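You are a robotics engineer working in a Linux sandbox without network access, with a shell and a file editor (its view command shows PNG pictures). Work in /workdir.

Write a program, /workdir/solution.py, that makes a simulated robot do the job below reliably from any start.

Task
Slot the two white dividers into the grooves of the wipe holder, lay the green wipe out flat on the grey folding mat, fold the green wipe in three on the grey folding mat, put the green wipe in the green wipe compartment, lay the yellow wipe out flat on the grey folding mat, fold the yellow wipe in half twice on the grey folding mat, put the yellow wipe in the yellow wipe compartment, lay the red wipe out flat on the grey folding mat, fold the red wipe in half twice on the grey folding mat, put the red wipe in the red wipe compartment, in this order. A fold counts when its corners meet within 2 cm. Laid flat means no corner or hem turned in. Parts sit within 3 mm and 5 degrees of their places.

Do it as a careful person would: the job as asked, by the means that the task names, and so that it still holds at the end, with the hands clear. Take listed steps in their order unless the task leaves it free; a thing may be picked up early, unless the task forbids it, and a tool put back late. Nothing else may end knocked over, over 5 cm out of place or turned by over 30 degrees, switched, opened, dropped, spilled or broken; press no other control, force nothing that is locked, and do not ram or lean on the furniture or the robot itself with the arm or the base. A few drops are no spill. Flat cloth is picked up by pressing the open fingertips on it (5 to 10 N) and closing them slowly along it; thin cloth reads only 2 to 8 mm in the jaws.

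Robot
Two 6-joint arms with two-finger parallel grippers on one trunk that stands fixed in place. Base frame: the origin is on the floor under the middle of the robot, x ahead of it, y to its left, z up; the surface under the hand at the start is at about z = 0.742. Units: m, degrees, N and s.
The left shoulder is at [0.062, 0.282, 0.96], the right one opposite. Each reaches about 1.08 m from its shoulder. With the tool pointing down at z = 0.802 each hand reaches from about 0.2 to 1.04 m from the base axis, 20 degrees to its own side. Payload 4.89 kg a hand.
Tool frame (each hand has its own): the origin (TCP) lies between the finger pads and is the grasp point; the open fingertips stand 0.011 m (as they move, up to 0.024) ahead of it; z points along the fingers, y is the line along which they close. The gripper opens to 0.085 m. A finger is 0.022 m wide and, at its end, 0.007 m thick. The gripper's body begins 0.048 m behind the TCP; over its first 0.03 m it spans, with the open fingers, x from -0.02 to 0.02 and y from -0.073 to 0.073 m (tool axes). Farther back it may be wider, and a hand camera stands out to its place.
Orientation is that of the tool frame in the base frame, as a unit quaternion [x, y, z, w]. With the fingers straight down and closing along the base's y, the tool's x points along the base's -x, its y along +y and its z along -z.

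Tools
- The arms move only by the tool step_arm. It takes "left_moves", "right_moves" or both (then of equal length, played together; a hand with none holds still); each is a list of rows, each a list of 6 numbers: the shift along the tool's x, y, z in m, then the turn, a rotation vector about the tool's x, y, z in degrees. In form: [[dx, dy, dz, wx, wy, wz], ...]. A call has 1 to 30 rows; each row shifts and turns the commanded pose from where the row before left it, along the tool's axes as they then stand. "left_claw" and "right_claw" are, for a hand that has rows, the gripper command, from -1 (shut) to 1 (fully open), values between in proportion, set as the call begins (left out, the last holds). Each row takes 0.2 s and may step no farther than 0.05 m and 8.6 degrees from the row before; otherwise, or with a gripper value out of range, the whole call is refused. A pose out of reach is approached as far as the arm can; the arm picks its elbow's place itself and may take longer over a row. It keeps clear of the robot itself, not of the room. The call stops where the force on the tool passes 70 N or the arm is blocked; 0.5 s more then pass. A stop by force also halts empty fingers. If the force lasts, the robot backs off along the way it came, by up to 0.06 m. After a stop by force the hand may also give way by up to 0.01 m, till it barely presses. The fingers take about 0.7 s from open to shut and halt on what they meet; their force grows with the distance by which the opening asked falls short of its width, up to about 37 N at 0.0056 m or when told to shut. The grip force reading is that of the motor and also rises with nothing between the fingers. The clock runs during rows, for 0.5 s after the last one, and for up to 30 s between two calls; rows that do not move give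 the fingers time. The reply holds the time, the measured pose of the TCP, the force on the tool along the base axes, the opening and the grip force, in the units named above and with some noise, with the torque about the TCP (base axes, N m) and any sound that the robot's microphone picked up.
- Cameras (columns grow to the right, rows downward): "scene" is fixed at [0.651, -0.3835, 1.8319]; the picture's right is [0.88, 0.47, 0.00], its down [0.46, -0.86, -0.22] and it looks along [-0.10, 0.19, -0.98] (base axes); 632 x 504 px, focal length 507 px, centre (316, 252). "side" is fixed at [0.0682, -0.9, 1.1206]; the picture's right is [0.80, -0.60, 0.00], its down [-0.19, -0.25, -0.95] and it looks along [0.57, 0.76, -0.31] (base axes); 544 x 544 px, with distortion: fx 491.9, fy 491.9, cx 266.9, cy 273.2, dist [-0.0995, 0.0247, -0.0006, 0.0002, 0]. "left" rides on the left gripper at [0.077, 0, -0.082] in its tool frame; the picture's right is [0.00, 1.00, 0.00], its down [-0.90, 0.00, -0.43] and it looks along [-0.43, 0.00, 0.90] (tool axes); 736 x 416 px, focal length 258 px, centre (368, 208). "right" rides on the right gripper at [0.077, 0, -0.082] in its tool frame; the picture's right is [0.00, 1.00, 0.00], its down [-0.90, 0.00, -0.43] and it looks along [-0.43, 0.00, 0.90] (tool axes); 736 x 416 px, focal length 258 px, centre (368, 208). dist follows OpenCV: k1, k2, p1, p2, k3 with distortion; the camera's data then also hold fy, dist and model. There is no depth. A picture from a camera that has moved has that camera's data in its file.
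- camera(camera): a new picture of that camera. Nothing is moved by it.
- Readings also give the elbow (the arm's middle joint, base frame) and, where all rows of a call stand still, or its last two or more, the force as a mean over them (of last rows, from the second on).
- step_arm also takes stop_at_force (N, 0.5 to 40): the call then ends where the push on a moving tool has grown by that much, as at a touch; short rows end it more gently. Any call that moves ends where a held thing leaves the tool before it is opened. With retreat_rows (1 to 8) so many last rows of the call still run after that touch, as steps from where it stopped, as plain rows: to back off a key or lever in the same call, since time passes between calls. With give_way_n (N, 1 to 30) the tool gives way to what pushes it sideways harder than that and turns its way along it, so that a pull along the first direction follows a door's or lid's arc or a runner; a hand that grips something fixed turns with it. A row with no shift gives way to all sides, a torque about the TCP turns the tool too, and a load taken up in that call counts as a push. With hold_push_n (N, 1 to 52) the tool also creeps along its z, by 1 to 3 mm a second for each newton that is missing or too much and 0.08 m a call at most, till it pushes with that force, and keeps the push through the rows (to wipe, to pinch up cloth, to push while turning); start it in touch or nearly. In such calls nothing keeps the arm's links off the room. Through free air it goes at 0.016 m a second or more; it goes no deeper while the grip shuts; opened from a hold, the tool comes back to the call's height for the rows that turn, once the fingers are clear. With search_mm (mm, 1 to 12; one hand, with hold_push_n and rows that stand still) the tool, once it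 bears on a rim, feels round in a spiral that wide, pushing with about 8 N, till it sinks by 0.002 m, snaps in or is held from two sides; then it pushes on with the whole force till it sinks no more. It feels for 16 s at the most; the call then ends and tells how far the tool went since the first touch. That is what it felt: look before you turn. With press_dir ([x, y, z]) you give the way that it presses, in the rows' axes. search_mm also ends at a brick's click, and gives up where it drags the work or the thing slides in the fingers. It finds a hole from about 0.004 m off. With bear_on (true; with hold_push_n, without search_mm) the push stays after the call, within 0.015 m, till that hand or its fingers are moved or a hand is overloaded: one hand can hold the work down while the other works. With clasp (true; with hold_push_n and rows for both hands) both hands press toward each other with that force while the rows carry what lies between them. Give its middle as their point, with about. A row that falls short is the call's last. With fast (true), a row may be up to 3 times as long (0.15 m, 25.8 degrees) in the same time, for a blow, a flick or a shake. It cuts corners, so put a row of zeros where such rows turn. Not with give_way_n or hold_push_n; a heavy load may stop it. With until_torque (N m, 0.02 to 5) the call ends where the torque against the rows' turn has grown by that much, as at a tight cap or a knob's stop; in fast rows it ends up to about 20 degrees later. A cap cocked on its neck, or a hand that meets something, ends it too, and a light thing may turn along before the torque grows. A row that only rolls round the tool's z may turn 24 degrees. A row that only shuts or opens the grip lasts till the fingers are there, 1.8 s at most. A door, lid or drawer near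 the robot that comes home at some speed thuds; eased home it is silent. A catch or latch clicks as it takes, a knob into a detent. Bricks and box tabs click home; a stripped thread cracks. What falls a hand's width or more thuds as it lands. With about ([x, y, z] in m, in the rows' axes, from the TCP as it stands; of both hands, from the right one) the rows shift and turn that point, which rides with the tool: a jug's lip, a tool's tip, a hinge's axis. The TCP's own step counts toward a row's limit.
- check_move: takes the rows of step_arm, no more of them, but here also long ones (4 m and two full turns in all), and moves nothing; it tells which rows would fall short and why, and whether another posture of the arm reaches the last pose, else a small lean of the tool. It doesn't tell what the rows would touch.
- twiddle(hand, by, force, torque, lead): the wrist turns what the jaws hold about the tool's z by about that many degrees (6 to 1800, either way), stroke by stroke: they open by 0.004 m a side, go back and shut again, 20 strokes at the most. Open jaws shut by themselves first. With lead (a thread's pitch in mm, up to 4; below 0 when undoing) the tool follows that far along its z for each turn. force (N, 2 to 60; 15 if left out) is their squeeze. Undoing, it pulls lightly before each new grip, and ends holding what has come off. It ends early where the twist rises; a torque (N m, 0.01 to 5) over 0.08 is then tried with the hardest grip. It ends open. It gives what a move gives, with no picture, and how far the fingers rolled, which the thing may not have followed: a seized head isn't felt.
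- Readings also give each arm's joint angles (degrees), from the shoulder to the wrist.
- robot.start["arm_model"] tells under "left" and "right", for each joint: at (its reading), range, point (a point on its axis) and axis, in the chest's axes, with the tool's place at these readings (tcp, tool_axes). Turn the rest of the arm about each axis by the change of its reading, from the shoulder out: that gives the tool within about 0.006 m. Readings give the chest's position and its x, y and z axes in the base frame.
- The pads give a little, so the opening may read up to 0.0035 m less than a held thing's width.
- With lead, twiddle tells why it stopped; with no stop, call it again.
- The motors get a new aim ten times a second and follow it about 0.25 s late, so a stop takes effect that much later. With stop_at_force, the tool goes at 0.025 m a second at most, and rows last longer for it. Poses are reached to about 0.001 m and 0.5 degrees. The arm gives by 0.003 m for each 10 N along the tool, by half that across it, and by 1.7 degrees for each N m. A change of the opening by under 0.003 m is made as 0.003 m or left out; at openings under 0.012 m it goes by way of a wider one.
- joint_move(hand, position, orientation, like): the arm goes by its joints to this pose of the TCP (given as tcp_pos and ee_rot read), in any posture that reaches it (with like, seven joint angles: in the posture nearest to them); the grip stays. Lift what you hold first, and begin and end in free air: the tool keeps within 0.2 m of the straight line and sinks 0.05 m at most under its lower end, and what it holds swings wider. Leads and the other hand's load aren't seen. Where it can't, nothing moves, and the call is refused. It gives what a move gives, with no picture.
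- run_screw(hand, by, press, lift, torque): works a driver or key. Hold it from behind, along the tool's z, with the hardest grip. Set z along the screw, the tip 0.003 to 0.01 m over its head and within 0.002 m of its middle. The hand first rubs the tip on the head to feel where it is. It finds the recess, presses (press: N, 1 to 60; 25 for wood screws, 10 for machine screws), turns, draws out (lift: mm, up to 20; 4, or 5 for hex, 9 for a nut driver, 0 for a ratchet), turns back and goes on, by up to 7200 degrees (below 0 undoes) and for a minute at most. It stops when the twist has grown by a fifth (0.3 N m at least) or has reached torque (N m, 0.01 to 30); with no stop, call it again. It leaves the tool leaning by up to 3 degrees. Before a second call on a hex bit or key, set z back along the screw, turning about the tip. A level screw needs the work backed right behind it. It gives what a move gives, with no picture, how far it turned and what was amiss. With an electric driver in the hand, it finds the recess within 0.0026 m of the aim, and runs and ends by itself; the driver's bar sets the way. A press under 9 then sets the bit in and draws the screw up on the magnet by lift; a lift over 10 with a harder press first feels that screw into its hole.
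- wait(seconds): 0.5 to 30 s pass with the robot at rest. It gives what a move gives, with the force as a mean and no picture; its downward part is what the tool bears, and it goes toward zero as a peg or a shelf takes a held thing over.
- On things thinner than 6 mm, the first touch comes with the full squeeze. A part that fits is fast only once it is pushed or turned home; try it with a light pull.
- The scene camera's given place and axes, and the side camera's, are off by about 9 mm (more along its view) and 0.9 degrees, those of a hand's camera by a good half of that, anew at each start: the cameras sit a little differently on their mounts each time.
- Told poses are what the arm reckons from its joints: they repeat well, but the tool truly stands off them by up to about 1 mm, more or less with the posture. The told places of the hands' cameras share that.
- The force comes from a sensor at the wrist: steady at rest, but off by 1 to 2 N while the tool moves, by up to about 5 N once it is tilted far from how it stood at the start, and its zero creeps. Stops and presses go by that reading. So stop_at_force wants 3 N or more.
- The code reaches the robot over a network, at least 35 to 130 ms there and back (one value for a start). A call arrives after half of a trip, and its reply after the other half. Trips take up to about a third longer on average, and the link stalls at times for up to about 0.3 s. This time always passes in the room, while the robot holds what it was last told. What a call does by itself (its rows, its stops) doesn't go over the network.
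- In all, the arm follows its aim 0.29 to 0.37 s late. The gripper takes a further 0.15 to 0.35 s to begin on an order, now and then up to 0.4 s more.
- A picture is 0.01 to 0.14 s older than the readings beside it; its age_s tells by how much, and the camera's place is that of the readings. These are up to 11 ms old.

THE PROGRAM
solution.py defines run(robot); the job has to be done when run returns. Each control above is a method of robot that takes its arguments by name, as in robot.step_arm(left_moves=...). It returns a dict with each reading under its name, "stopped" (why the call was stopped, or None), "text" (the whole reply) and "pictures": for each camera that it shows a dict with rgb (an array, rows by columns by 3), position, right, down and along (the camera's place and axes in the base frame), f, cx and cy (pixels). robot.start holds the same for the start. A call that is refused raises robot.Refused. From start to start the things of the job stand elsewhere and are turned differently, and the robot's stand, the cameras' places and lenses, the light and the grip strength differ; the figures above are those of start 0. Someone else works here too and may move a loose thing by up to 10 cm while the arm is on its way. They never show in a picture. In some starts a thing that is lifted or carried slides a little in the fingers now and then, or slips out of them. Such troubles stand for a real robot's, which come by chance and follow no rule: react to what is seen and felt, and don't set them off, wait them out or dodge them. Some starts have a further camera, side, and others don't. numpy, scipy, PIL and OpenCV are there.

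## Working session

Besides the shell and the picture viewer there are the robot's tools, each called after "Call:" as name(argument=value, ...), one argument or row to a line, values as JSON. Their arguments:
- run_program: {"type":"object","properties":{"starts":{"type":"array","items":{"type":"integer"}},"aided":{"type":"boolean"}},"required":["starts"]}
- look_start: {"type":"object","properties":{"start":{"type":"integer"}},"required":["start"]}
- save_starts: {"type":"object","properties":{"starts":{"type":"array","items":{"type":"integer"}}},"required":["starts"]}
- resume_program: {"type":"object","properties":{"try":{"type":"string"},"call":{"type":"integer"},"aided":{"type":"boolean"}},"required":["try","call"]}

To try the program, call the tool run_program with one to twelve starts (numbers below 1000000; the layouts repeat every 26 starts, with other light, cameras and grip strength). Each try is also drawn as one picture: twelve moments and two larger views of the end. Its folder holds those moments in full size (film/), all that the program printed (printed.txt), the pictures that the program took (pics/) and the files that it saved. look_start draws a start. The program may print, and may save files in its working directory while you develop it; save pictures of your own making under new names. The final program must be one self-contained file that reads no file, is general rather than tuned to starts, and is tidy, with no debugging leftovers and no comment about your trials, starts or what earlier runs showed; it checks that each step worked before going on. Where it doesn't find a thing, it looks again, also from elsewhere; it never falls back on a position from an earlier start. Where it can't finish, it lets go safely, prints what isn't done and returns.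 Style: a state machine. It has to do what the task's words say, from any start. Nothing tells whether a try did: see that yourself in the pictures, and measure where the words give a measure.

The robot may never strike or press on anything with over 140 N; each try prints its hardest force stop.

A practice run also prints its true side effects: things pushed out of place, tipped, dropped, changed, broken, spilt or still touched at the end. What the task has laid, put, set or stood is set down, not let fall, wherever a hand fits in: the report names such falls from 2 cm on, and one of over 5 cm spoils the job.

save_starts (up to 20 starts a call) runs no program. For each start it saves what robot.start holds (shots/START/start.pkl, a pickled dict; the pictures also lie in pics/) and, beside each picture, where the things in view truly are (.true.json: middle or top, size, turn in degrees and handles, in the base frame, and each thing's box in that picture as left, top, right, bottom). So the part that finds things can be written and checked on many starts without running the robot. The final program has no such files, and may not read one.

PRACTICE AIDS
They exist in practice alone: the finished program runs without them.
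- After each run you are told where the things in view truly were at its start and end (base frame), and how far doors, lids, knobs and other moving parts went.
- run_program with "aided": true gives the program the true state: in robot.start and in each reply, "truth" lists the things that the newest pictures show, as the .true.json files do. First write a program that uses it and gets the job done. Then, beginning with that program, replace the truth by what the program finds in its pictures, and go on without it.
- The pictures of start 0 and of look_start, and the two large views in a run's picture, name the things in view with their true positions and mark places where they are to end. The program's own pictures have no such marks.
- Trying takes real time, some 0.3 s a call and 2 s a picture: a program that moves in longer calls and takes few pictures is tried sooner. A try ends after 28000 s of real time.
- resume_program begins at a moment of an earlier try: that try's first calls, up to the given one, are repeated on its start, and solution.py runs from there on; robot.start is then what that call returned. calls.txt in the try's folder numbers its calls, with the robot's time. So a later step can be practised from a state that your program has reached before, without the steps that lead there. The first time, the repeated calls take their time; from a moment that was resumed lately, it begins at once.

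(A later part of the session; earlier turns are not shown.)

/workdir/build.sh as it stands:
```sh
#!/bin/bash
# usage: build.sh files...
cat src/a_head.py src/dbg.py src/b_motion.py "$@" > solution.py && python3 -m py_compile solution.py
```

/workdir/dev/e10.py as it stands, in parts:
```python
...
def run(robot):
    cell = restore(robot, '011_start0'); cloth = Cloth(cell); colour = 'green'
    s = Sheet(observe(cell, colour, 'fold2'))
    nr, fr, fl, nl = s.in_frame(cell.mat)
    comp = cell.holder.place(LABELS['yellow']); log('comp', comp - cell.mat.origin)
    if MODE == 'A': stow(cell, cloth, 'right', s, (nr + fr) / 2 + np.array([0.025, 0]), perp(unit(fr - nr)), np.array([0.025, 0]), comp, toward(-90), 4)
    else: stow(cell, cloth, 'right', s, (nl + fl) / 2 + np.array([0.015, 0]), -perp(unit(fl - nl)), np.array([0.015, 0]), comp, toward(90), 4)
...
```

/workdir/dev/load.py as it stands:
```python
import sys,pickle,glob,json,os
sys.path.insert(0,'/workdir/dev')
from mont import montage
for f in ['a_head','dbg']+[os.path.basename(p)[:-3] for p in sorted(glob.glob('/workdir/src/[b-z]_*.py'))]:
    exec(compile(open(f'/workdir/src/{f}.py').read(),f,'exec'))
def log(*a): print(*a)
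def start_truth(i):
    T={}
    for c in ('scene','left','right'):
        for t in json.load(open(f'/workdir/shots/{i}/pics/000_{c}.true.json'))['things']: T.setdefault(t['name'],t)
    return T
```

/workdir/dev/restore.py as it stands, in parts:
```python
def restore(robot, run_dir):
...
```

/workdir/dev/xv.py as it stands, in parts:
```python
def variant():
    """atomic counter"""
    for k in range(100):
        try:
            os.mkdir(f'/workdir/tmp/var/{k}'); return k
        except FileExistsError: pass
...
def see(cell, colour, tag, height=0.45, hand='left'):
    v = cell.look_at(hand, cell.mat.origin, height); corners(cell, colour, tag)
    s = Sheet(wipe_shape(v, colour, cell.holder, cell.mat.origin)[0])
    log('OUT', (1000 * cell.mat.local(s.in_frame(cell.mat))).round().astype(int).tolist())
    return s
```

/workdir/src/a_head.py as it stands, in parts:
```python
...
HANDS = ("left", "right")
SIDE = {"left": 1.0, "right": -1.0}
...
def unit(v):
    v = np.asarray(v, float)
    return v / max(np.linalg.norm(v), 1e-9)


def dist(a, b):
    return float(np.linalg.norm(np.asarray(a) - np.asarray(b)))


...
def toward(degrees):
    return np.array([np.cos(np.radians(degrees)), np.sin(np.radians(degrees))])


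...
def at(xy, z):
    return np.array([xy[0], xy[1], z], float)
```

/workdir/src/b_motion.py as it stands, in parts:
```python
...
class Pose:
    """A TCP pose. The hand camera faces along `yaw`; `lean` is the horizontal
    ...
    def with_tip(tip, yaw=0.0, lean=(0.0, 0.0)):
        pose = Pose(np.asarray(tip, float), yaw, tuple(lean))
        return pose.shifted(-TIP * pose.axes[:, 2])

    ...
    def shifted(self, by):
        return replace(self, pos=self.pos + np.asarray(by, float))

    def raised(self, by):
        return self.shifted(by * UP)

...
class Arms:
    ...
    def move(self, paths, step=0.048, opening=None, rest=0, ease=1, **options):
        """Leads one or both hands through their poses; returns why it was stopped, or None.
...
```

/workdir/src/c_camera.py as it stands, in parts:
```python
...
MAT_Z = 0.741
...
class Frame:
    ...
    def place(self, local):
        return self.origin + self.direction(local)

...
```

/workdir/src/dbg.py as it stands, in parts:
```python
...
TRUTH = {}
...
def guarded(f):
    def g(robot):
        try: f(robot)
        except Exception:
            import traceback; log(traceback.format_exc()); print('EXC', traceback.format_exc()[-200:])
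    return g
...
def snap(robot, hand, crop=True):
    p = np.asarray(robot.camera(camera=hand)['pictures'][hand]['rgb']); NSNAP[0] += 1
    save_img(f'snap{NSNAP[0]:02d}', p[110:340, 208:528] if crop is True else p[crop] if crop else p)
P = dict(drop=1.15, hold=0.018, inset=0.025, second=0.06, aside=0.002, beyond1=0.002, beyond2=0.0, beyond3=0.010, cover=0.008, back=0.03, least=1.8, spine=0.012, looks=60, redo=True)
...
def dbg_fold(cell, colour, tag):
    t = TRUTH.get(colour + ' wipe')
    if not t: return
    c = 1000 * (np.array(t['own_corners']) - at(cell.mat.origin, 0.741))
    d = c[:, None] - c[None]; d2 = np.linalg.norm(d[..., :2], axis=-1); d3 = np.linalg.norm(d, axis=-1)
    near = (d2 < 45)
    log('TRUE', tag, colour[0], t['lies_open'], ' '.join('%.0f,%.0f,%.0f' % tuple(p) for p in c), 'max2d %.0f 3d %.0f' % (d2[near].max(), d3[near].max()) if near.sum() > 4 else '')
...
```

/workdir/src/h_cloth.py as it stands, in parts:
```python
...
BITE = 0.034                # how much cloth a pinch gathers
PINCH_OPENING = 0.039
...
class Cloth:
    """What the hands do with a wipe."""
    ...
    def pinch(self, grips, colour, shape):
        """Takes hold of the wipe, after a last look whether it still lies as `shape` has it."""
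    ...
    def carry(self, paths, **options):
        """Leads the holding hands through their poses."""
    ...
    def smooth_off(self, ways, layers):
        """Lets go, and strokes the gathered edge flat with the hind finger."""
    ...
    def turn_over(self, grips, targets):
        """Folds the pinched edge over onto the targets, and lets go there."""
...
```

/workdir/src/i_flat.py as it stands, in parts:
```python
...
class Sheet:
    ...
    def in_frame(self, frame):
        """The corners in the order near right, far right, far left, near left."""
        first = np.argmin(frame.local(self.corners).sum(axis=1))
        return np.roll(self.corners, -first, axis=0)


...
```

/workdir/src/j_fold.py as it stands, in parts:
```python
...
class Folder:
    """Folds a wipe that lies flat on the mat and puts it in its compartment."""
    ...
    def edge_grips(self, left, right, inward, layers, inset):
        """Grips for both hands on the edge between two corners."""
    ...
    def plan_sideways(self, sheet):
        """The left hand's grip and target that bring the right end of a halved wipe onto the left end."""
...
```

```bash
cd /workdir; cat src/h_cloth.py
```

```text
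# ---------------------------------------------------------------- handling cloth

PLY = 0.001                 # thickness of one layer
BITE = 0.034                # how much cloth a pinch gathers
PINCH_OPENING = 0.039
PINCH_PUSH = 7.0
HELD = 0.0005               # the jaws read more than this with cloth between them
RELEASE_LEAN = 45.0         # a flap let go from fingers that lean so far falls forward and unrolls


def tip_shortfall(opening):
    """How far the fingertips stand back from their shut position at this opening."""
    return 0.0567 - np.sqrt(0.057 ** 2 - (opening / 2 - 0.006) ** 2)


def spreading_lean(apart):
    """Hands that work close together lean away from each other."""
    return float(np.interp(apart, (0.10, 0.23), (30.0, 0.0)))


@dataclass(frozen=True)
class Grip:
    """A pinch across an edge of a wipe. The inner finger stays where it is set down on the cloth;
    the outer one runs along the ground and gathers all layers against it."""
    edge: np.ndarray
    inward: np.ndarray
    yaw: float
    layers: int = 1
    lean: float = 0.0       # about the closing line, the fingers pointing along the yaw
    ground: float = MAT_Z

    def pose(self, opening):
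        """The hand tilts more as it shuts, so that the outer finger stays down."""
        gap = max(opening, 0.006)
        slope = max((self.layers + 1) * PLY / (PINCH_OPENING + FINGER), (self.layers > 1) * P['drop'] * self.layers * PLY / (gap + FINGER))
        height = self.ground + slope * (gap / 2 + FINGER) + 0.011 * abs(np.sin(np.radians(self.lean)))
        lean = np.degrees(np.arcsin(slope)) * self.inward + self.lean * toward(self.yaw)
        pose = Pose.with_tip(at(self.edge + (BITE - gap / 2) * self.inward, height), self.yaw, lean)
        return pose.shifted(tip_shortfall(opening) * pose.axes[:, 2])


class Cloth:
    """What the hands do with a wipe."""

    def __init__(self, cell):
        self.cell, self.arms = cell, cell.arms

    def fitted(self, hand, grip):
        """The grip, leaned as far as the arm's reach asks for; None if it is out of reach."""
        out = np.sign((grip.edge - self.arms.shoulder[hand][:2]) @ toward(grip.yaw))
        for extra in range(0, 31, 3):
            leaned = replace(grip, lean=grip.lean + out * extra)
            pose = leaned.pose(PINCH_OPENING)
            if min(self.arms.spare_reach(hand, p) for p in (pose, pose.raised(0.045))) > 0.01:
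                return leaned
            if out * grip.lean < 0:
                break
        return None

    def holds(self, hands):
        return all(self.arms.opening(h) > HELD for h in hands)

    def pinch(self, grips, colour, shape):
        """Takes hold of the wipe, after a last look whether it still lies as `shape` has it."""
        arms = self.arms
        grips = {h: self.fitted(h, grip) or grip for h, grip in grips.items()}
        poses = {h: grip.pose(PINCH_OPENING) for h, grip in grips.items()}
        goals = {h: self.cell.parked(h) for h in HANDS} | {h: pose.raised(0.045) for h, pose in poses.items()}
        self.cell.travel(goals, opening=PINCH_OPENING)
        if has_moved(self.cell.look(next(iter(grips))), colour, shape):
            raise StepFailed("the wipe has been moved")
        if arms.move({h: pose.raised(0.003) for h, pose in poses.items()}, step=0.022):
            raise StepFailed("a hand met something above the wipe")
        arms.grip(grips, None, rest=2, hold_push_n=PINCH_PUSH)
        thick = max(grip.layers for grip in grips.values()) > 2
        for opening in (0.031, 0.023, 0.016, 0.012, 0.0) if thick else (0.026, 0.013, 0.0):
            lift = {h: arms.aim[h].pos[2] - poses[h].pos[2] for h in grips}
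            poses = {h: grip.pose(opening) for h, grip in grips.items()}
            arms.move({h: poses[h].raised(lift[h]) for h in grips}, opening=opening, rest=int(thick), hold_push_n=PINCH_PUSH)
        if max(arms.opening(h) for h in grips) > 0.003:
            arms.grip(grips, 0.0)
        log('PINCH', [(h[0], g.layers, round(g.lean), arms.opening(h)) for h, g in grips.items()])  #DBG
        if not self.holds(grips):
            raise StepFailed("the pinch did not catch the wipe")

    def carry(self, paths, **options):
        """Leads the holding hands through their poses."""
        arms = self.arms
        stopped = arms.move({h: [arms.within_reach(h, p) for p in path] for h, path in paths.items()}, **options)
        if not self.holds(paths):
            raise StepFailed("the wipe slipped from the fingers")
        if stopped and "stop_at_force" not in options:
            raise StepFailed("a hand met something on its way")

    def smooth_off(self, ways, layers):
        """Lets go, and strokes the gathered edge flat with the hind finger."""
        arms, opening = self.arms, 0.05
        arms.grip(ways, opening)
        paths = {}
        for h, way in ways.items():
            here = arms.aim[h]
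            level = here.raised(MAT_Z + (layers + 3.5) * PLY - tip_shortfall(opening) - here.tip[2])
            reach = opening / 2 + BITE + 0.006
            paths[h] = [level, level.shifted(at(reach * way, 0.0)), level.shifted(at(reach * way, 0.05))]
        arms.move({h: [arms.within_reach(h, p, level=True) for p in path] for h, path in paths.items()}, step=0.014)

    def draw_out(self, hand):
        """Hangs the wipe from one hand and lays it out aslant across the mat."""
        mat, here = self.cell.mat, self.arms.aim[hand]
        start, end = mat.place((-0.15, -0.10)), mat.place((0.11, 0.15))
        way = unit(end - start)
        yaw = heading(way) - 90
        self.carry({hand: [Pose.with_tip(at(here.tip, MAT_Z + 0.32), here.yaw),
                           Pose.with_tip(at(start, MAT_Z + 0.39), yaw)]}, ease=4)
        self.carry({hand: [Pose.with_tip(at(start, MAT_Z + 0.33), yaw),
                           Pose.with_tip(at(end, MAT_Z + 0.010), yaw)]}, step=0.04, ease=4)
        self.smooth_off({hand: way}, 4)

    def spread(self):
        """Hangs the wipe taut between both hands and draws it over the table's edge onto the mat."""
        mat, arms = self.cell.mat, self.arms

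        def poses(width, lean, *places):
            middle = 0.012 + max(0.0, width / 2 - 0.13)
            yaws = {h: mat.turn - 90 * SIDE[h] for h in HANDS}
            return {h: [Pose.with_tip(at(mat.place((x, middle + SIDE[h] * width / 2)), MAT_Z + z), yaws[h],
                                      lean * toward(yaws[h])) for x, z in places] for h in HANDS}

        width = dist(arms.aim["left"].tip, arms.aim["right"].tip)
        lean = spreading_lean(width)
        paths = poses(width, lean, (-0.12, 0.30), (-0.215, 0.30))
        self.carry({h: [arms.aim[h].raised(0.10)] + paths[h] for h in HANDS}, ease=3)
        self.carry(poses(0.37, lean, (-0.215, 0.30)), step=0.01, stop_at_force=3)
        width = dist(arms.aim["left"].tip, arms.aim["right"].tip) - 0.006
        log('width', round(width, 3))  #DBG
        self.carry(poses(width, spreading_lean(width), (-0.215, 0.20), (-0.08, 0.12), (0.105, 0.006)), step=0.035, ease=4)
        self.smooth_off({h: toward(mat.turn) for h in HANDS}, 1)

    def stroke(self, hand, start, end):
        """Strokes just above the cloth with the shut fingers, which lays down what stands up."""
        yaw = wrap(heading(end - start) + 90, 180)
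        first, last = (Pose.with_tip(at(p, MAT_Z + 3.5 * PLY), yaw) for p in (start, end))
        path = [self.arms.within_reach(hand, p) for p in (first.raised(0.04), first, last, last.raised(0.04))]
        self.cell.travel({hand: path[0], OTHER[hand]: self.cell.parked(OTHER[hand])}, opening=0.0)
        self.arms.move({hand: path[1:]}, step=0.016)

    def flap_path(self, grip, target, lean):
        """The arc on which a pinched edge is turned over till it would lie flat on the target."""
        way = unit(target - grip.edge)
        start, end = grip.edge + BITE * grip.inward, target - BITE * way
        rise, low = 0.375 * dist(start, end), MAT_Z + (2 * grip.layers + 7) * PLY
        return [Pose.with_tip(at((start + end) / 2 - np.cos(a) * (end - start) / 2, low + rise * np.sin(a)), grip.yaw,
                              grip.lean * toward(grip.yaw) - lean * min(1.0, a / 2.4) * way)
                for a in np.linspace(0.0, np.pi, 9)[1:]]

    def release_lean(self, grips, targets):
        """The largest lean at the end of a flap's arc that the arms reach."""
        for lean in np.arange(RELEASE_LEAN, 0.0, -3.0):
            if all(self.arms.spare_reach(h, self.flap_path(grip, targets[h], lean)[-1]) > 0.04 for h, grip in grips.items()):
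                return lean
        return 0.0

    def turn_over(self, grips, targets):
        """Folds the pinched edge over onto the targets, and lets go there."""
        arms, lean, opening = self.arms, self.release_lean(grips, targets), 0.021
        log('lean', lean)  #DBG
        self.carry({h: self.flap_path(grip, targets[h], lean) for h, grip in grips.items()}, step=0.025)
        arms.move({h: arms.aim[h].raised(opening / 2 * np.sin(np.radians(lean))) for h in grips}, opening=opening, rest=1)
        ways = {h: unit(targets[h] - grip.edge) for h, grip in grips.items()}
        arms.move({h: [arms.aim[h].shifted(at(ahead * ways[h], up)) for ahead, up in ((0.025, 0.012), (0.035, 0.06))]
                   for h in grips}, step=0.015)

    def crease(self, hand, start, end, inward, layers):
        """Presses down the fold that runs from start to end."""
        arms, count = self.arms, int(np.ceil(dist(start, end) / 0.11))
        opening = dist(start, end) / (2 * count) - FINGER
        yaw = wrap(heading(inward), 180)
        for k in range(count):
            place = start + (k + 0.5) / count * (end - start) + (P['cover'] - 0.011) * inward
            pose = Pose.with_tip(at(place, MAT_Z + (layers - 3) * PLY - tip_shortfall(opening)), yaw)
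            above, pose = (arms.within_reach(hand, p, level=True) for p in (pose.raised(0.04), pose))
            if k == 0:
                self.cell.travel({hand: above, OTHER[hand]: self.cell.parked(OTHER[hand])}, opening=opening)
            else:
                arms.move({hand: above})
            arms.move({hand: pose}, stop_at_force=8)
            log('CREASE', round(1000 * (arms.measured(hand).tip[2] + tip_shortfall(opening) - MAT_Z), 1), arms.force(hand))  #DBG
            arms.move({hand: above})

    def lay_in(self, hand, grip, target, length):
        """Hangs a folded wipe of this length into a compartment and draws it flat onto the floor,
        till the pinched edge would lie on the target."""
        way, here, hanging = -grip.inward, self.arms.aim[hand].tip[:2], length - BITE
        foot = target - length * way

        def poses(*places):
            return {hand: [Pose.with_tip(at(place, z), grip.yaw) for place, z in places]}

        high = RIM_Z + hanging + 0.03
        self.carry(poses((here + 0.03 * way, MAT_Z + 0.08), (here + 0.06 * way, high), (foot + 0.07 * way, high)), step=0.03, ease=3)
        dbg_hang(self, hand, 'high')  #DBG
        self.carry(poses((foot + 0.07 * way, FLOOR_Z + hanging + 0.012)), step=0.02)
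        dbg_hang(self, hand, 'low')  #DBG
        self.carry(poses((foot + P['back'] * way, FLOOR_Z + hanging + 0.012)), step=0.02)
        dbg_hang(self, hand, 'back')  #DBG
        self.carry(poses(*[(foot + (P['back'] + (hanging - P['back']) * np.sin(a)) * way, FLOOR_Z + 0.007 + hanging * np.cos(a))
                           for a in np.linspace(0.0, np.pi / 2, 6)[1:]]), step=0.02)
        dbg_hang(self, hand, 'laid')  #DBG
        self.release({hand: way})

    def lift_in(self, grips, targets):
        """Carries a strip level between both hands and sets it down on the holder's floor."""
        paths = {}
        for h, grip in grips.items():
            there = replace(grip, edge=targets[h], ground=FLOOR_Z + 0.002).pose(0.0)
            paths[h] = [self.arms.aim[h].at_height(SEATED_TOP + 0.08), there.at_height(SEATED_TOP + 0.08), there]
        self.carry({h: path[:2] for h, path in paths.items()}, step=0.03, ease=3)
        dbg_hang(self, 'right', 'high')  #DBG
        self.carry({h: path[2:] for h, path in paths.items()}, step=0.02, ease=2)
        dbg_hang(self, 'right', 'laid')  #DBG
        self.release({h: -grip.inward for h, grip in grips.items()})

    def release(self, outward):
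        arms = self.arms
        arms.move({h: arms.aim[h].shifted(at(0.010 * way, 0.0)) for h, way in outward.items()}, opening=0.034, rest=1)
        arms.move({h: arms.within_reach(h, arms.aim[h].raised(0.08)) for h in outward}, step=0.02)

    def let_go(self):
        """Frees the hands after a mishap. A wipe that hangs from a hand is laid on the mat first."""
        arms = self.arms
        holding = [h for h in HANDS if HELD < arms.opening(h) < 0.02 and arms.aim[h].tip[2] > MAT_Z + 0.03]
        for hand in HANDS:
            if hand not in holding[:1] and arms.opening(hand) < 0.03:
                arms.grip([hand], PINCH_OPENING)
        if holding:
            hand, other = holding[0], OTHER[holding[0]]
            arms.move({other: arms.within_reach(other, arms.aim[other].shifted((0.0, 0.06 * SIDE[other], 0.06)))})
            self.cell.travel({other: self.cell.parked(other)})
            self.draw_out(hand)
```

```bash
cd /workdir; cat src/i_flat.py
```

```text
# ---------------------------------------------------------------- laying a wipe out flat

KEEP_OUT_MIDDLE, KEEP_OUT_HALF = (0.035, 0.0), (0.215, 0.176)       # the holder with the dividers' rack


class Sheet:
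    """A wipe's outline, compared with the quadrilateral that its sides make."""

    def __init__(self, shape):
        self.shape, self.corners = shape, shape.frame_corners()
        following = np.roll(self.corners, -1, axis=0)
        self.sides = np.linalg.norm(following - self.corners, axis=1)
        self.middle = self.corners.mean(axis=0)
        self.missing = np.array([-shape.depth(c) for c in self.corners])
        self.dents = np.array([max(-shape.depth(a + t * (b - a)) for t in np.linspace(0.15, 0.85, 15))
                               for a, b in zip(self.corners, following)])
        diagonals = np.linalg.norm(self.corners[:2] - self.corners[2:], axis=1)
        self.skew = abs(diagonals[0] - diagonals[1])

    def is_open(self):
        return self.sides.min() > 0.85 * WIPE_SIDE and np.ptp(self.sides) < 0.025 and self.dents.max() < 0.015

    def is_flat(self):
        return (self.is_open() and np.ptp(self.sides) < 0.014 and self.skew < 0.02
                and self.dents.max() < 0.007 and self.missing.max() < 0.010)

    def is_square_to(self, frame):
        return abs(wrap(heading(self.corners[1] - self.corners[0]) - frame.turn, 90)) < 12

    def size_in(self, frame):
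        """The lengths of the right and the left side, and those of the near and the far side."""
        near_right, far_right, far_left, near_left = self.in_frame(frame)
        return np.array([(dist(near_right, far_right), dist(near_left, far_left)),
                         (dist(near_right, near_left), dist(far_right, far_left))])

    def in_frame(self, frame):
        """The corners in the order near right, far right, far left, near left."""
        first = np.argmin(frame.local(self.corners).sum(axis=1))
        return np.roll(self.corners, -first, axis=0)


def squareness(corner):
    """From 0 to 1: how much a corner of the outline looks like one of the wipe's own."""
    angle = np.exp(-0.5 * ((corner.angle - 90) / 9) ** 2)
    sharp = np.exp(-0.5 * (max(0.0, corner.blunt - 0.004) / 0.005) ** 2)
    return float(angle * sharp * np.interp(min(corner.lengths), (0.0, 0.05), (0.3, 1.0)))


@dataclass(frozen=True)
class Hold:
    """A place on the outline where a hand may pinch; `along` is the way of the edge there."""
    point: np.ndarray
    inward: np.ndarray
    along: np.ndarray


def edge_hold(shape, index):
    return Hold(shape.points[index], shape.inward(index), perp(shape.inward(index)))


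def corner_hold(corner, side, distance=None):
    along = corner.edges[side]
    return Hold(corner.point + (P['hold'] if distance is None else distance) * along, perp(along) * (1, -1)[side], along)


def pair_grips(first, second, mat):
    """Shares two holds out to the hands, so that spreading turns the wipe over where it can."""
    options = []
    for left, right in ((first, second), (second, first)):
        line = wrap(heading(left.point - right.point) - mat.turn - 90)
        turned_over = sum(np.sign(cross(hold.inward, left.point - right.point)) for hold in (left, right))
        options.append((abs(line) - 12 * turned_over, left, right, line))
    _, left, right, line = min(options, key=lambda option: option[0])
    lean, grips = spreading_lean(dist(left.point, right.point)), {}
    for h, hold in (("left", left), ("right", right)):
        facing = mat.turn + line - 90 * SIDE[h]
        grips[h] = Grip(hold.point, hold.inward, facing + wrap(heading(hold.along) - facing, 180), lean=lean)
    return grips


def spreading_choices(shape, mat):
    """Pairs of holds by which the wipe may be spread, each with a score."""
    corners = [c for c in shape.corners() if squareness(c) > 0.15]
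    for k, a in enumerate(corners):
        for b in corners[:k]:
            way, apart = unit(b.point - a.point), dist(a.point, b.point)
            if apart < WIPE_SIDE + 0.025:
                sides = [int(np.argmax([edge @ w for edge in c.edges])) for c, w in ((a, way), (b, -way))]
                facing = min(a.edges[sides[0]] @ way, -b.edges[sides[1]] @ way)
                score = squareness(a) * squareness(b) * np.interp(facing, (-0.3, 0.9), (0.4, 1.0))
                yield score * (1.0 if sides[0] != sides[1] else 0.7), corner_hold(a, sides[0]), corner_hold(b, sides[1])
        for side, length in enumerate(a.lengths):
            length = min(length, WIPE_SIDE)
            yield (0.45 * squareness(a) * length / WIPE_SIDE, corner_hold(a, side),
                   corner_hold(a, side, length - 0.025))
        for index in range(0, len(shape.points), 15):
            hold = edge_hold(shape, index)
            way, apart = unit(hold.point - a.point), dist(hold.point, a.point)
            side = int(np.argmax([edge @ way for edge in a.edges]))
            if apart < WIPE_SIDE and abs(hold.along @ way) > 0.5 and shape.depth(hold.point + BITE * hold.inward) > 0.008:
                yield 0.1 * squareness(a) * apart / WIPE_SIDE, corner_hold(a, side), hold


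def hanging_choices(shape):
    """Holds by which one hand may take up the wipe: score, hold and the layers to reckon with."""
    for corner in shape.corners():
        if corner.angle > 60 and corner.blunt < 0.012:
            for side, length in enumerate(corner.lengths):
                yield (0.4 + squareness(corner)) * np.interp(length, (0.0, 0.1), (0.7, 1.0)), corner_hold(corner, side, 0.03), 2
    for index in range(0, len(shape.points), 20):
        hold = edge_hold(shape, index)
        outlying = dist(hold.point, shape.middle) / WIPE_SIDE
        if shape.depth(hold.point + BITE * hold.inward) > 0.008:
            yield 0.4 * outlying, hold, 2
        for depth in (0.04, 0.07):
            middle = hold.point + depth * hold.inward
            if shape.depth(middle) > 0.025:
                for way in (hold.inward, hold.along):
                    yield 0.1 * outlying / (1 + 20 * depth), Hold(middle - BITE / 2 * way, way, perp(way)), 0


class Flattener:
    """Lays a crumpled wipe out on the mat, by hanging it from one hand or spreading it between two."""

    def __init__(self, cell, cloth, colour):
        self.cell, self.cloth, self.colour = cell, cloth, colour
        self.chance = np.random.default_rng(0)
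        self.missed = []        # where pinches failed since the wipe was last lifted
        self.areas = []         # of the outlines from which it was spread

    def is_stuck(self, shape):
        """Spreading does not open a wipe whose layers come up together."""
        return len(self.areas) >= 3 and max(*self.areas[-2:], shape.area) < 1.1 * self.areas[-3]

    def placed(self, hand, grip):
        """The grip, set on the ground under it; None where the hand does not fit or reach."""
        holder, middle = self.cell.holder, grip.edge + 0.4 * BITE * grip.inward
        across = Frame(middle, heading(grip.inward))
        hand_corners = holder.local(across.place(rectangle((0.0, 0.0), (0.052, 0.024))))
        if self.cell.mat.local(across.place(rectangle((0.0, 0.0), (0.027, 0.011))))[:, 0].min() < -MAT_HALF[0] - 0.018:
            return None
        if (np.abs(hand_corners - KEEP_OUT_MIDDLE) - KEEP_OUT_HALF).max(axis=1).min() > 0.0:
            return self.cloth.fitted(hand, grip)
        for colour, half in COMPARTMENT_HALF.items():
            if np.all(np.abs(hand_corners - LABELS[colour]) < half):
                return self.cloth.fitted(hand, replace(grip, ground=FLOOR_Z))
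        return None

    def best(self, choices):
        """The best choice of grips that the hands can make; chance keeps it from going round in circles."""
        def worth(choice):
            score, grips = choice
            misses = sum(dist(grip.edge, place) < 0.025 for grip in grips.values() for place in self.missed)
            return score * self.chance.uniform(0.85, 1.15) * 0.4 ** misses

        for score, grips in sorted(choices, key=worth, reverse=True):
            grips = {h: self.placed(h, grip) for h, grip in grips.items()}
            if all(grips.values()):
                log('CHOICE', round(score, 2), [(h[0], self.cell.mat.local(g.edge).round(3), round(g.yaw), g.layers) for h, g in grips.items()])  #DBG
                return grips
        return None

    def take(self, grips, shape):
        self.missed += [grip.edge for grip in grips.values()]
        self.cloth.pinch(grips, self.colour, shape)
        self.missed = []

    def spreading_grips(self, shape):
        choices = []
        for score, first, second in spreading_choices(shape, self.cell.mat):
            if dist(first.point, second.point) > 0.11:
                grips = pair_grips(first, second, self.cell.mat)
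                line = grips["left"].edge - grips["right"].edge
                turned_over = sum(np.sign(cross(grip.inward, line)) for grip in grips.values())
                choices.append((score * (0.8 + 0.1 * turned_over), grips))
        return self.best(choices)

    def spread(self, shape, grips):
        self.take(grips, shape)
        self.areas.append(shape.area)
        self.cloth.spread()

    def draw_out(self, shape):
        choices, top_layer_only = [], self.is_stuck(shape)
        for score, hold, layers in hanging_choices(shape):
            for hand in HANDS:
                azimuth = heading(hold.point - self.cell.arms.shoulder[hand][:2])
                grip = Grip(hold.point, hold.inward, azimuth + wrap(heading(hold.along) - azimuth, 180), layers)
                weight = 1.0 if SIDE[hand] * (self.cell.mat.local(hold.point)[1] + 0.1) > 0 else 0.3
                choices.append((score * weight * (0.01 if top_layer_only and layers else 1.0), {hand: grip}))
        grips = self.best(choices)
        if grips is None:
            raise StepFailed("no hand can get at the wipe")
        self.take(grips, shape)
        self.areas = []
        self.cloth.draw_out(*grips)

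    def stroke_corners(self, sheet):
        for corner, missing in zip(sheet.corners, sheet.missing):
            if missing > 0.007:
                way = unit(corner - sheet.middle)
                hand = "left" if self.cell.mat.local(corner)[1] > 0 else "right"
                self.cloth.stroke(hand, corner - (2 * missing + 0.035) * way, corner + 0.008 * way)
```

```bash
cd /workdir; cat src/j_fold.py src/k_job.py; cat dev/full.py dev/one.py dev/plan.py dev/xv.py dev/restore.py
```

```text
# ---------------------------------------------------------------- folding and putting away

# A wipe's size along the mat's x and y, as shares of its side: flat, folded once and folded twice.
IN_THREE = ((1.0, 1.0), (2 / 3, 1.0), (1 / 3, 1.0))
IN_HALF_TWICE = ((1.0, 1.0), (1 / 2, 1.0), (1 / 2, 1 / 2))
FOLDS = {"green": IN_THREE, "yellow": IN_HALF_TWICE, "red": IN_HALF_TWICE}


class Folder:
    """Folds a wipe that lies flat on the mat and puts it in its compartment."""

    def __init__(self, cell, cloth, colour):
        self.cell, self.cloth, self.colour = cell, cloth, colour
        self.side = WIPE_SIDE
        self.hems_far = True        # whether the first fold has laid the hems on the far side

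    def has_size(self, sheet, folds, frame):
        """Whether the outline is that of the wipe after so many true folds."""
        excess = sheet.size_in(frame) - self.side * np.array(FOLDS[self.colour][folds])[:, None]
        log('SIZE', folds, (1000 * excess).round().tolist(), 'miss', (1000 * sheet.missing).round(), 'dent', (1000 * sheet.dents).round())  #DBG
        return -0.02 < excess.min() and excess.max() < 0.025 and sheet.missing.max() < 0.025 and sheet.dents.max() < 0.015

    def edge_grips(self, left, right, inward, layers, inset):
        """Grips for both hands on the edge between two corners."""
        along = unit(right - left)
        inward = perp(along) * np.sign(perp(along) @ inward)
        lean = spreading_lean(dist(left, right) - 2 * inset)
        grips = {"left": Grip(left + inset * along, inward, wrap(heading(along)), layers, lean),
                 "right": Grip(right - inset * along, inward, wrap(heading(-along)), layers, lean)}
        return {h: self.cloth.fitted(h, grip) or grip for h, grip in grips.items()}

    def plan_across(self, sheet, from_near, share, beyond):
        """Grips and targets that bring the near or the far hem over this share of the wipe."""
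        near_right, far_right, far_left, near_left = sheet.in_frame(self.cell.mat)
        hem, opposite = np.array([near_left, near_right]), np.array([far_left, far_right])
        if not from_near:
            hem, opposite = opposite, hem
        way = unit((opposite - hem).sum(axis=0))
        left, right = hem + share * (opposite - hem) + beyond * way
        grips = self.edge_grips(*hem, way, 1, P['inset'])
        half = dist(grips["left"].edge, grips["right"].edge) / 2 * unit(left - right)
        return grips, {h: (left + right) / 2 + SIDE[h] * half for h in HANDS}

    def plan_sideways(self, sheet):
        """The left hand's grip and target that bring the right end of a halved wipe onto the left end."""
        near_right, far_right, far_left, near_left = sheet.in_frame(self.cell.mat)
        right, left = unit(far_right - near_right), unit(far_left - near_left)
        if self.hems_far:
            edge, target = far_right - P['second'] * right, far_left - (P['second'] + P['aside']) * left
        else:
            edge, target = near_right + P['second'] * right, near_left + (P['second'] + P['aside']) * left
        grip = Grip(edge, perp(right), heading(right), 2)
        return {"left": self.cloth.fitted("left", grip) or grip}, {"left": target + P['beyond2'] * perp(left)}

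    def fold(self, sheet, folds):
        """Makes the fold that comes after so many folds."""
        if folds == 0:
            self.side = sheet.sides.mean()
        if FOLDS[self.colour] is IN_THREE:
            plan = self.plan_across(sheet, False, 2 / 3, P['beyond1'] - 0.004) if folds == 0 else self.plan_across(sheet, True, 1.0, P['beyond3'])
        elif folds == 0:
            plans = [self.plan_across(sheet, from_near, 1.0, P['beyond1']) for from_near in (True, False)]
            self.hems_far = self.cloth.release_lean(*plans[0]) >= self.cloth.release_lean(*plans[1]) - 3
            plan = plans[0 if self.hems_far else 1]
        else:
            plan = self.plan_sideways(sheet)
        self.cloth.pinch(plan[0], self.colour, sheet.shape)
        dbg_fold(self.cell, self.colour, 'pinched')  #DBG
        self.require_layers(plan[0])
        self.cloth.turn_over(*plan)

    def require_layers(self, grips):
        for hand, grip in grips.items():
            if self.cell.arms.opening(hand) < (grip.layers - 1) * P['least'] * PLY:
                raise StepFailed("the pinch did not catch all layers")

    def crease(self, sheet, folds):
        """Presses down the fold that was made last."""
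        near_right, far_right, far_left, near_left = sheet.in_frame(self.cell.mat)
        if FOLDS[self.colour] is IN_THREE:
            hand, layers, (start, end) = "left", folds + 1, (far_right, far_left) if folds == 1 else (near_right, near_left)
        elif folds == 1:
            hand, layers, (start, end) = "left", 2, (near_right, near_left) if self.hems_far else (far_right, far_left)
        else:
            hand, layers, (start, end) = "left", 4, (near_right, far_right)
        inward = perp(unit(end - start))
        self.cloth.crease(hand, start, end, inward * np.sign(inward @ (sheet.middle - start)), layers)

    def stow(self, sheet):
        """Takes up the wipe where all its layers hold together, and lays it in its compartment."""
        near_right, far_right, far_left, near_left = sheet.in_frame(self.cell.mat)
        if FOLDS[self.colour] is IN_THREE:
            ends = {"left": (near_left + far_left) / 2, "right": (near_right + far_right) / 2}
            leftward = unit(ends["left"] - ends["right"])
            grips = {h: Grip(ends[h], -SIDE[h] * leftward, heading(leftward) - 90, 3) for h in HANDS}
        else:
            along = unit(far_right - near_right)
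            edge = (near_right + far_right) / 2 + (P['spine'] if self.hems_far else -P['spine']) * along
            grips = {"right": Grip(edge, perp(along), heading(along), 4)}
        lying = Frame(sheet.middle, heading(far_right + far_left - near_right - near_left))
        stowed = self.compartment()
        self.cloth.pinch(grips, self.colour, sheet.shape)
        dbg_fold(self.cell, self.colour, 'pinched')  #DBG
        self.require_layers(grips)
        turn = wrap(stowed.turn - lying.turn)
        targets = {h: stowed.place(lying.local(g.edge)) for h, g in grips.items()}
        grips = {h: replace(g, inward=toward(heading(g.inward) + turn), yaw=g.yaw + turn) for h, g in grips.items()}
        if len(grips) == 2:
            self.cloth.lift_in(grips, targets)
        else:
            self.cloth.lay_in("right", grips["right"], targets["right"], sheet.size_in(self.cell.mat)[1].mean())

    def compartment(self):
        return Frame(self.cell.holder.place(LABELS[self.colour]), self.cell.holder.turn)

    def is_stowed(self):
        """Whether the wipe lies folded within the walls of its compartment."""
        place = self.compartment()
        view = self.cell.look_at("right", place.origin, 0.30)
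        dbg_fold(self.cell, self.colour, 'STOWED')  #DBG
        shape, whole = wipe_shape(view, self.colour, self.cell.holder, place.origin, 0.25, FLOOR_Z + 0.005)
        if not whole:
            return False
        beyond = (np.abs(place.local(shape.points)) - COMPARTMENT_HALF[self.colour]).max()
        log('BEYOND', round(1000 * beyond), (1000 * place.local(shape.middle)).round())  #DBG
        return self.has_size(Sheet(shape), 2, place) and beyond < 0.008


# ---------------------------------------------------------------- the job

class State(Enum):
    SURVEY = auto()
    CHECK_SLOT = auto()
    TAKE_DIVIDER = auto()
    SLOT_DIVIDER = auto()
    INSPECT_WIPE = auto()
    DRAW_OUT = auto()
    SPREAD = auto()
    STROKE = auto()
    FOLD = auto()
    STOW = auto()
    CHECK_STOWED = auto()
    DONE = auto()
    GIVE_UP = auto()


# How often a state may be entered for one divider or wipe, and where to go on when it fails.
LIMITS = {State.SURVEY: (3, State.SURVEY),
          State.CHECK_SLOT: (10, State.CHECK_SLOT),
          State.TAKE_DIVIDER: (6, State.CHECK_SLOT),
          State.SLOT_DIVIDER: (6, State.CHECK_SLOT),
          State.INSPECT_WIPE: (P['looks'], State.INSPECT_WIPE),
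          State.DRAW_OUT: (15, State.INSPECT_WIPE),
          State.SPREAD: (25, State.INSPECT_WIPE),
          State.STROKE: (12, State.INSPECT_WIPE),
          State.FOLD: (14, State.INSPECT_WIPE),
          State.STOW: (8, State.INSPECT_WIPE),
          State.CHECK_STOWED: (8, State.CHECK_STOWED)}


class Job:
    """The state machine. Each state's method does one step and returns the next state."""

    def __init__(self, robot):
        self.cell = Cell(robot)
        self.cloth, self.dividers = Cloth(self.cell), Dividers(self.cell)
        self.slots, self.colours = list(range(len(SLOTS))), list(FOLDS)
        self.visits = Counter()
        self.previous = None
        self.flattener = self.folder = self.sheet = self.grips = None
        self.folds = 0

    def run(self, state=State.SURVEY):
        while state in LIMITS:
            limit, on_failure = LIMITS[state]
            self.visits[state] += 1
            if self.visits[state] > limit:
                break
            log('STATE', state.name, self.colours[:1], round(self.cell.arms.reading['t']))  #DBG
            try:
                following = getattr(self, state.name.lower())()
            except (StepFailed, self.cell.robot.Refused) as failure:
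                print(f"{state.name.lower().replace('_', ' ')}: {failure}")
                log('FAILED', failure)  #DBG
                self.free_hands()
                following = on_failure
            self.previous, state = state, following
        self.finish()

    def free_hands(self):
        try:
            if self.slots:
                self.dividers.let_go()
            else:
                self.cloth.let_go()
        except (StepFailed, self.cell.robot.Refused) as failure:
            print(f"letting go: {failure}")

    def finish(self):
        self.free_hands()
        try:
            self.cell.travel({h: self.cell.parked(h) for h in HANDS})
        except (StepFailed, self.cell.robot.Refused) as failure:
            print(f"parking: {failure}")
        left_over = [f"divider {k + 1}" for k in self.slots] + [f"the {colour} wipe" for colour in self.colours]
        print("Not done: " + ", ".join(left_over) if left_over else "Done.")
        log('END', left_over, round(self.cell.arms.reading['t']))  #DBG

    def next_thing(self):
        self.visits.clear()
        if self.slots:
            return State.TAKE_DIVIDER
        if not self.colours:
            return State.DONE
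        self.flattener = Flattener(self.cell, self.cloth, self.colours[0])
        self.folder = Folder(self.cell, self.cloth, self.colours[0])
        self.folds = 0
        return State.INSPECT_WIPE

    def survey(self):
        self.cell.survey()
        return self.next_thing()

    def take_divider(self):
        self.dividers.pick(self.dividers.locate())
        return State.SLOT_DIVIDER

    def slot_divider(self):
        self.dividers.insert(self.slots[0])
        return State.CHECK_SLOT

    def check_slot(self):
        if not self.dividers.is_seated(self.slots[0]):
            return State.TAKE_DIVIDER
        self.slots.pop(0)
        return self.next_thing()

    def find_wipe(self):
        """The wipe's outline: over the mat first, then all over the table, and from close by."""
        cell, colour = self.cell, self.colours[0]
        for hand, place in (("left", (0.0, 0.0)), ("left", (0.1, 0.3)), ("right", (0.05, -0.35)), ("left", (0.3, 0.0))):
            view = cell.look_at(hand, cell.mat.place(place), 0.45)
            shape, whole = wipe_shape(view, colour, cell.holder, cell.mat.origin)
            if whole and dist(shape.middle, cell.mat.origin) < 0.15:
                return shape
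            shape, _ = wipe_shape(view, colour, cell.holder, cell.mat.place((0.15, 0.0)), 0.6)
            if shape:
                hand = "left" if cell.mat.local(shape.middle)[1] > -0.1 else "right"
                view = cell.look_at(hand, shape.middle, 0.36, heading(shape.middle - cell.arms.shoulder[hand][:2]))
                shape, _ = wipe_shape(view, colour, cell.holder, shape.middle, 0.3)
                if shape:
                    return shape
        raise StepFailed(f"the {colour} wipe was not found")

    def inspect_wipe(self):
        mat, shape = self.cell.mat, self.find_wipe()
        dbg_fold(self.cell, self.colours[0], f'look{self.folds}')  #DBG
        sheet = self.sheet = Sheet(shape)
        on_mat = np.all(np.abs(mat.local(shape.points)) < np.add(MAT_HALF, 0.004))
        while self.folds and not self.folder.has_size(sheet, self.folds, mat):
            self.folds = self.folds - 1 if self.previous is State.FOLD else 0
        if self.folds:
            return State.FOLD if self.folds == 1 else State.STOW
        log('SHEET', (1000 * sheet.sides).round(), 'miss', (1000 * sheet.missing).round(), 'dent', (1000 * sheet.dents).round(), round(1000 * sheet.skew), on_mat)  #DBG
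        if sheet.is_flat() and on_mat and sheet.is_square_to(mat):
            return State.FOLD
        if sheet.is_open() and on_mat and 0.010 <= sheet.missing.max() < 0.035 and self.previous is not State.STROKE:
            return State.STROKE
        if dist(shape.middle, mat.origin) > 0.2 or self.flattener.is_stuck(shape):
            return State.DRAW_OUT
        self.grips = self.flattener.spreading_grips(shape)
        return State.SPREAD if self.grips else State.DRAW_OUT

    def draw_out(self):
        self.flattener.draw_out(self.sheet.shape)
        return State.INSPECT_WIPE

    def spread(self):
        self.flattener.spread(self.sheet.shape, self.grips)
        return State.INSPECT_WIPE

    def stroke(self):
        self.flattener.stroke_corners(self.sheet)
        return State.INSPECT_WIPE

    def fold(self):
        self.folds += 1
        self.folder.fold(self.sheet, self.folds - 1)
        return State.INSPECT_WIPE

    def stow(self):
        self.folder.stow(self.sheet)
        return State.CHECK_STOWED

    def check_stowed(self):
        if not self.folder.is_stowed() and P['redo']:
            self.folds = 0
            return State.INSPECT_WIPE
        self.colours.pop(0)
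        return self.next_thing()


def run(robot):
    Job(robot).run()
P['redo'] = False; P['looks'] = 16; LIMITS[State.INSPECT_WIPE] = (16, State.INSPECT_WIPE)
run = guarded(run)

class OneJob(Job):
    def next_thing(self):
        self.slots = []
        P['colour'] = self.colours[0] if self.colours else None
        return Job.next_thing(self)
    def inspect_wipe(self):
        state = Job.inspect_wipe(self)
        if self.folds and self.previous is State.FOLD and P['crease']:
            self.folder.crease(self.sheet, self.folds)
            log('CREASED')
            state = Job.inspect_wipe(self)
        return state
def run(robot):
    k = start_number()
    P['redo'] = False; LIMITS[State.INSPECT_WIPE] = (14, State.INSPECT_WIPE); P['least'] = 1.0
    job = OneJob(robot)
    job.colours, P['crease'], P['cover'] = PLAN[k]
    job.run()
run = guarded(run)
PLAN = {9: (['green'], True, 0.008), 3: (['green'], True, 0.02), 1: (['red'], True, 0.008), 22: (['red'], True, 0.02), 4: (['yellow'], True, 0.008), 5: (['red'], True, 0.02)}


def variant():
    """atomic counter"""
    for k in range(100):
        try:
            os.mkdir(f'/workdir/tmp/var/{k}'); return k
        except FileExistsError: pass
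def corners(cell, colour, tag):
    t = TRUTH.get(colour + ' wipe'); dbg_fold(cell, colour, tag + ' top %.0f' % (1000 * (t['top_z'] - MAT_Z)))
def see(cell, colour, tag, height=0.45, hand='left'):
    v = cell.look_at(hand, cell.mat.origin, height); corners(cell, colour, tag)
    s = Sheet(wipe_shape(v, colour, cell.holder, cell.mat.origin)[0])
    log('OUT', (1000 * cell.mat.local(s.in_frame(cell.mat))).round().astype(int).tolist())
    return s


def restore(robot, run_dir):
    import glob
    k = int(run_dir.split('start')[1]) % 26
    if 'arm_model' not in robot.start:
        s0 = pickle.load(open(f'/workdir/shots/{k}/start.pkl', 'rb'))
        robot.start['arm_model'] = s0['arm_model']
        robot.start.setdefault('chest position', s0['chest position'])
    cell = Cell(robot)
    for f in sorted(glob.glob(f'/workdir/runs/{run_dir}/look*.pkl')):
        d = pickle.load(open(f, 'rb'))
        if d['mat'] is None: continue
        cell.errors[d['name']], cell.gains[d['name']] = d['error'], d['gains']
        cell.mat, cell.holder = Frame(*d['mat']), Frame(*d['holder'])
    return cell
```

```bash
cd /workdir; cat dev/e14.py | head -40; cat dev/folds.py; cat dev/last.sh; cat dev/pick.py; cat dev/trace.py; ls runs | tail -20; cp -r src old/src_v3
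```

```text
def run(robot):
    cell = restore(robot, '012_start0'); arms = cell.arms; cloth = Cloth(cell); colour = 'green'
    s = see(cell, colour, 'before')
    def st(tag):
        for t in arms.reading.get('truth') or []:
            if t['name'].endswith('wipe'): TRUTH[t['name']] = t
        dbg_fold(cell, colour, tag)
    p = Pose.with_tip(at(cell.mat.place((0.128, 0.137)), MAT_Z + 0.002), cell.mat.turn)
    cell.travel({'left': p.shifted((-0.02, 0, 0.03))}, opening=0.0)
    for hold in (0, 4, 20):
        arms.move({'left': p.raised(-0.004)}, stop_at_force=10); st(f'down {1000 * (arms.measured("left").tip[2] - MAT_Z):.1f}')
        if hold: arms.wait(hold)
        arms.move({'left': p.shifted((-0.02, 0, 0.03))}); st(f'after {hold}')
        arms.wait(2); st('2s later')
run = guarded(run)
"""fold / stow lines: python3 dev/folds.py RUN colourletter starts..."""
import sys,re
run,c=sys.argv[1:3]
for k in sys.argv[3:]:
    print('==',k); col=None; st=None; last=None
    for l in open(f'runs/{run}_start{k}/log.txt'):
        l=re.sub(r'^\[ *\d+\] +','',l.rstrip())
        m=re.search(r"STATE (\w+) \['(.)",l)
        if m:
            st,col=m.groups()
            if col in c and st=='FOLD' and last and 'look0' in last: print(last); last=None
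            continue
        if col is None or col not in c: continue
        l=re.sub(r'\.0\b|\.(?=[ \]])','',l); l=re.sub(r' +',' ',l).replace("'",'').replace(', ',',').replace('[ ','[').replace('TRUE ','')
        if l.startswith('look0'): last=l
        elif re.match(r'(look[12] |STOWED|SIZE|BEYOND|FAILED|HANG|CREASE )',l) or (st in('STOW','FOLD') and re.match('PINCH|lean' if st=='FOLD' else 'PINCH|pinched',l)):
            print(' '+l, end='\n' if not re.match('PINCH|lean|BEYOND|CREASE|look[12]',l) else '')
#!/bin/bash
# usage: last.sh pattern [cols]
R=$(ls -d runs/* | tail -1); date +%T; grep -E "$1|Trace|Error|stopped" $R/log.txt | sed -E 's/^\[ *[0-9]+\] +//; s/sides \[[^]]*\] //; s/\([0-9.]+s, real [0-9.]+\) //; s/0\.0/.0/g; s/\{.hold_push_n.: /{/' | cut -c1-${3:-170}; python3 dev/snaps.py ${2:-4} 1 $R/snap*
"""top views of the looks that precede TRUE lines matching a pattern: python3 dev/pick.py RUN 'look2 g' half cols scale starts..."""
import sys,re,glob
sys.path.insert(0,'/workdir/dev')
from load import *
run,pat,half,cols,scale=sys.argv[1],sys.argv[2],float(sys.argv[3]),int(sys.argv[4]),float(sys.argv[5])
ims=[]; nmax=int(os.environ.get('N',99))
for k in sys.argv[6:]:
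    n=0
    for l in open(f'runs/{run}_start{k}/log.txt'):
        m=re.search(r' look (\d+) (\w+)',l)
        if m: f=f'runs/{run}_start{k}/look{int(m.group(1)):03d}_{m.group(2)}.pkl'
        m=re.search(r'TRUE ('+pat+')',l)
        if m and n<nmax:
            n+=1
            d=pickle.load(open(f,'rb')); p=d['pic']; p['rgb']=p['rgb'].astype(np.float32)*d['gains'].astype(np.float32); v=View(d['name'],p,d['error'])
            c={'g':'green','y':'yellow','r':'red'}[re.search(r'TRUE \S+ (.)',l).group(1)]; t=d['truth'][c+' wipe']
            top=TopView(v,np.array(t['centre'][:2]),half,cell=0.001/scale)
            im=np.clip(top.rgb*float(os.environ.get('G',1.3)),0,255).astype(np.uint8)[...,::-1].copy()
            if not os.environ.get('NOMARK'):
                for q in t['own_corners']:
                    u=top.to_pixels(v.on_plane(v.project(np.array(q)),MAT_Z)); cv2.circle(im,(int(u[0]),int(u[1])),2,(255,0,255),-1)
            im=np.ascontiguousarray(np.rot90(im.transpose(1,0,2),2))
            cv2.putText(im,f'{k} {m.group(1)} #{f[-13:-9].strip("k_")}',(3,12),0,0.4,(255,255,255),1); ims.append(im)
while len(ims)%cols: ims.append(np.zeros_like(ims[0]))
cv2.imwrite('tmp/v.png',np.vstack([np.hstack(ims[i:i+cols]) for i in range(0,len(ims),cols)]))
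"""compact state trace: python3 dev/trace.py RUN starts..."""
import sys,re
run=sys.argv[1]
ab={'DRAW_OUT':'D','SPREAD':'S','STROKE':'k','FOLD':'F','STOW':'W','TAKE_DIVIDER':'t','SLOT_DIVIDER':'s','CHECK_SLOT':'c'}
for k in sys.argv[2:]:
    out='';col=None
    for l in open(f'runs/{run}_start{k}/log.txt'):
        m=re.search(r"STATE (\w+) \[(.*)\]",l)
        if m:
            if m.group(2)!=col and m.group(1)=='INSPECT_WIPE': col=m.group(2); out+=' |'+col[1]+': '
            out+=ab.get(m.group(1),'')
        if 'FAILED' in l: out+='!'
        if 'passed its limit' in l: out+='#'
        if 'Traceback' in l: out+=' EXC'
        if ' END ' in l: out+=l[l.index(' END'):].rstrip()
    print(k,out)
019_start0
020_start0
020_start14
020_start22
020_start3
020_start8
020_start9
021_start0
022_start0
023_start0
024_start0
025_start1
025_start22
025_start3
025_start4
025_start5
025_start9
026_start3
027_start3
028_start0
```

```bash
cd /workdir; cat > dev/e15.py <<'EOF'
def st(cell, colour, tag):
    for t in cell.arms.reading.get('truth') or []:
        if t['name'].endswith('wipe'): TRUTH[t['name']] = t
    dbg_fold(cell, colour, tag)
def halve(cell, cloth, sheet, colour, lean=0.0, inset=0.025, smooth=True):
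    mat, arms = cell.mat, cell.arms
    nr, fr, fl, nl = sheet.in_frame(mat)
    left, right = (nl + fl) / 2, (nr + fr) / 2
    way = unit(fr + fl - nr - nl)
    folder = Folder(cell, cloth, colour)
    shift = (BITE - PINCH_OPENING / 2) * way
    grips = folder.edge_grips(left - shift, right - shift, way, 0, inset)
    cloth.pinch(grips, colour, sheet.shape)
    st(cell, colour, 'pinched')
    width = dist(arms.aim['left'].tip, arms.aim['right'].tip)
    def poses(*places):
        return {h: [Pose.with_tip(at(mat.place((x, SIDE[h] * width / 2)), MAT_Z + z), mat.turn - 90 * SIDE[h],
                grips[h].lean * toward(grips[h].yaw) - l * toward(mat.turn)) for x, z, l in places] for h in HANDS}
    cloth.carry(poses((-0.03, 0.06, 0), (-0.10, 0.15, 0), (-0.13, 0.15, 0)), step=0.025, ease=3)
    st(cell, colour, 'hang')
    cloth.carry(poses((-0.06, 0.11, 0), (0.0, 0.04, lean / 2), (0.07, 0.006 + lean * 0.0001, lean)), step=0.025, ease=3)
    st(cell, colour, 'laid')
    if smooth:
        cloth.smooth_off({h: toward(mat.turn) for h in HANDS}, 2)
    else:
        arms.move({h: arms.aim[h].raised(0.0105 * np.sin(np.radians(lean))) for h in grips}, opening=0.021, rest=1)
        arms.move({h: [arms.aim[h].shifted(at(ahead * toward(mat.turn), up)) for ahead, up in ((0.025, 0.012), (0.035, 0.06))] for h in grips}, step=0.015)
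def run(robot):
    cell = restore(robot, '011_start0'); arms = cell.arms; cloth = Cloth(cell); colour = 'green'
    v = variant()
    s = see(cell, colour, 'before')
    halve(cell, cloth, s, colour, *[(0.0, 0.025, True), (35.0, 0.025, False)][v])
    s = see(cell, colour, 'half'); snap(robot, 'left', (slice(30, 330), slice(200, 540)))
    folder = Folder(cell, cloth, 'red'); folder.colour = colour; folder.hems_far = False
    P['beyond2'] = 0.004
    plan = folder.plan_sideways(s)
    cloth.pinch(plan[0], colour, s.shape)
    cloth.turn_over(*plan)
    s = see(cell, colour, 'quarter'); snap(robot, 'left', (slice(30, 330), slice(200, 540)))
run = guarded(run)
EOF
rm -rf tmp/var; mkdir -p tmp/var; ./build.sh src/[c-j]_*.py dev/restore.py dev/xv.py dev/e15.py
```

```text
(no output)
```

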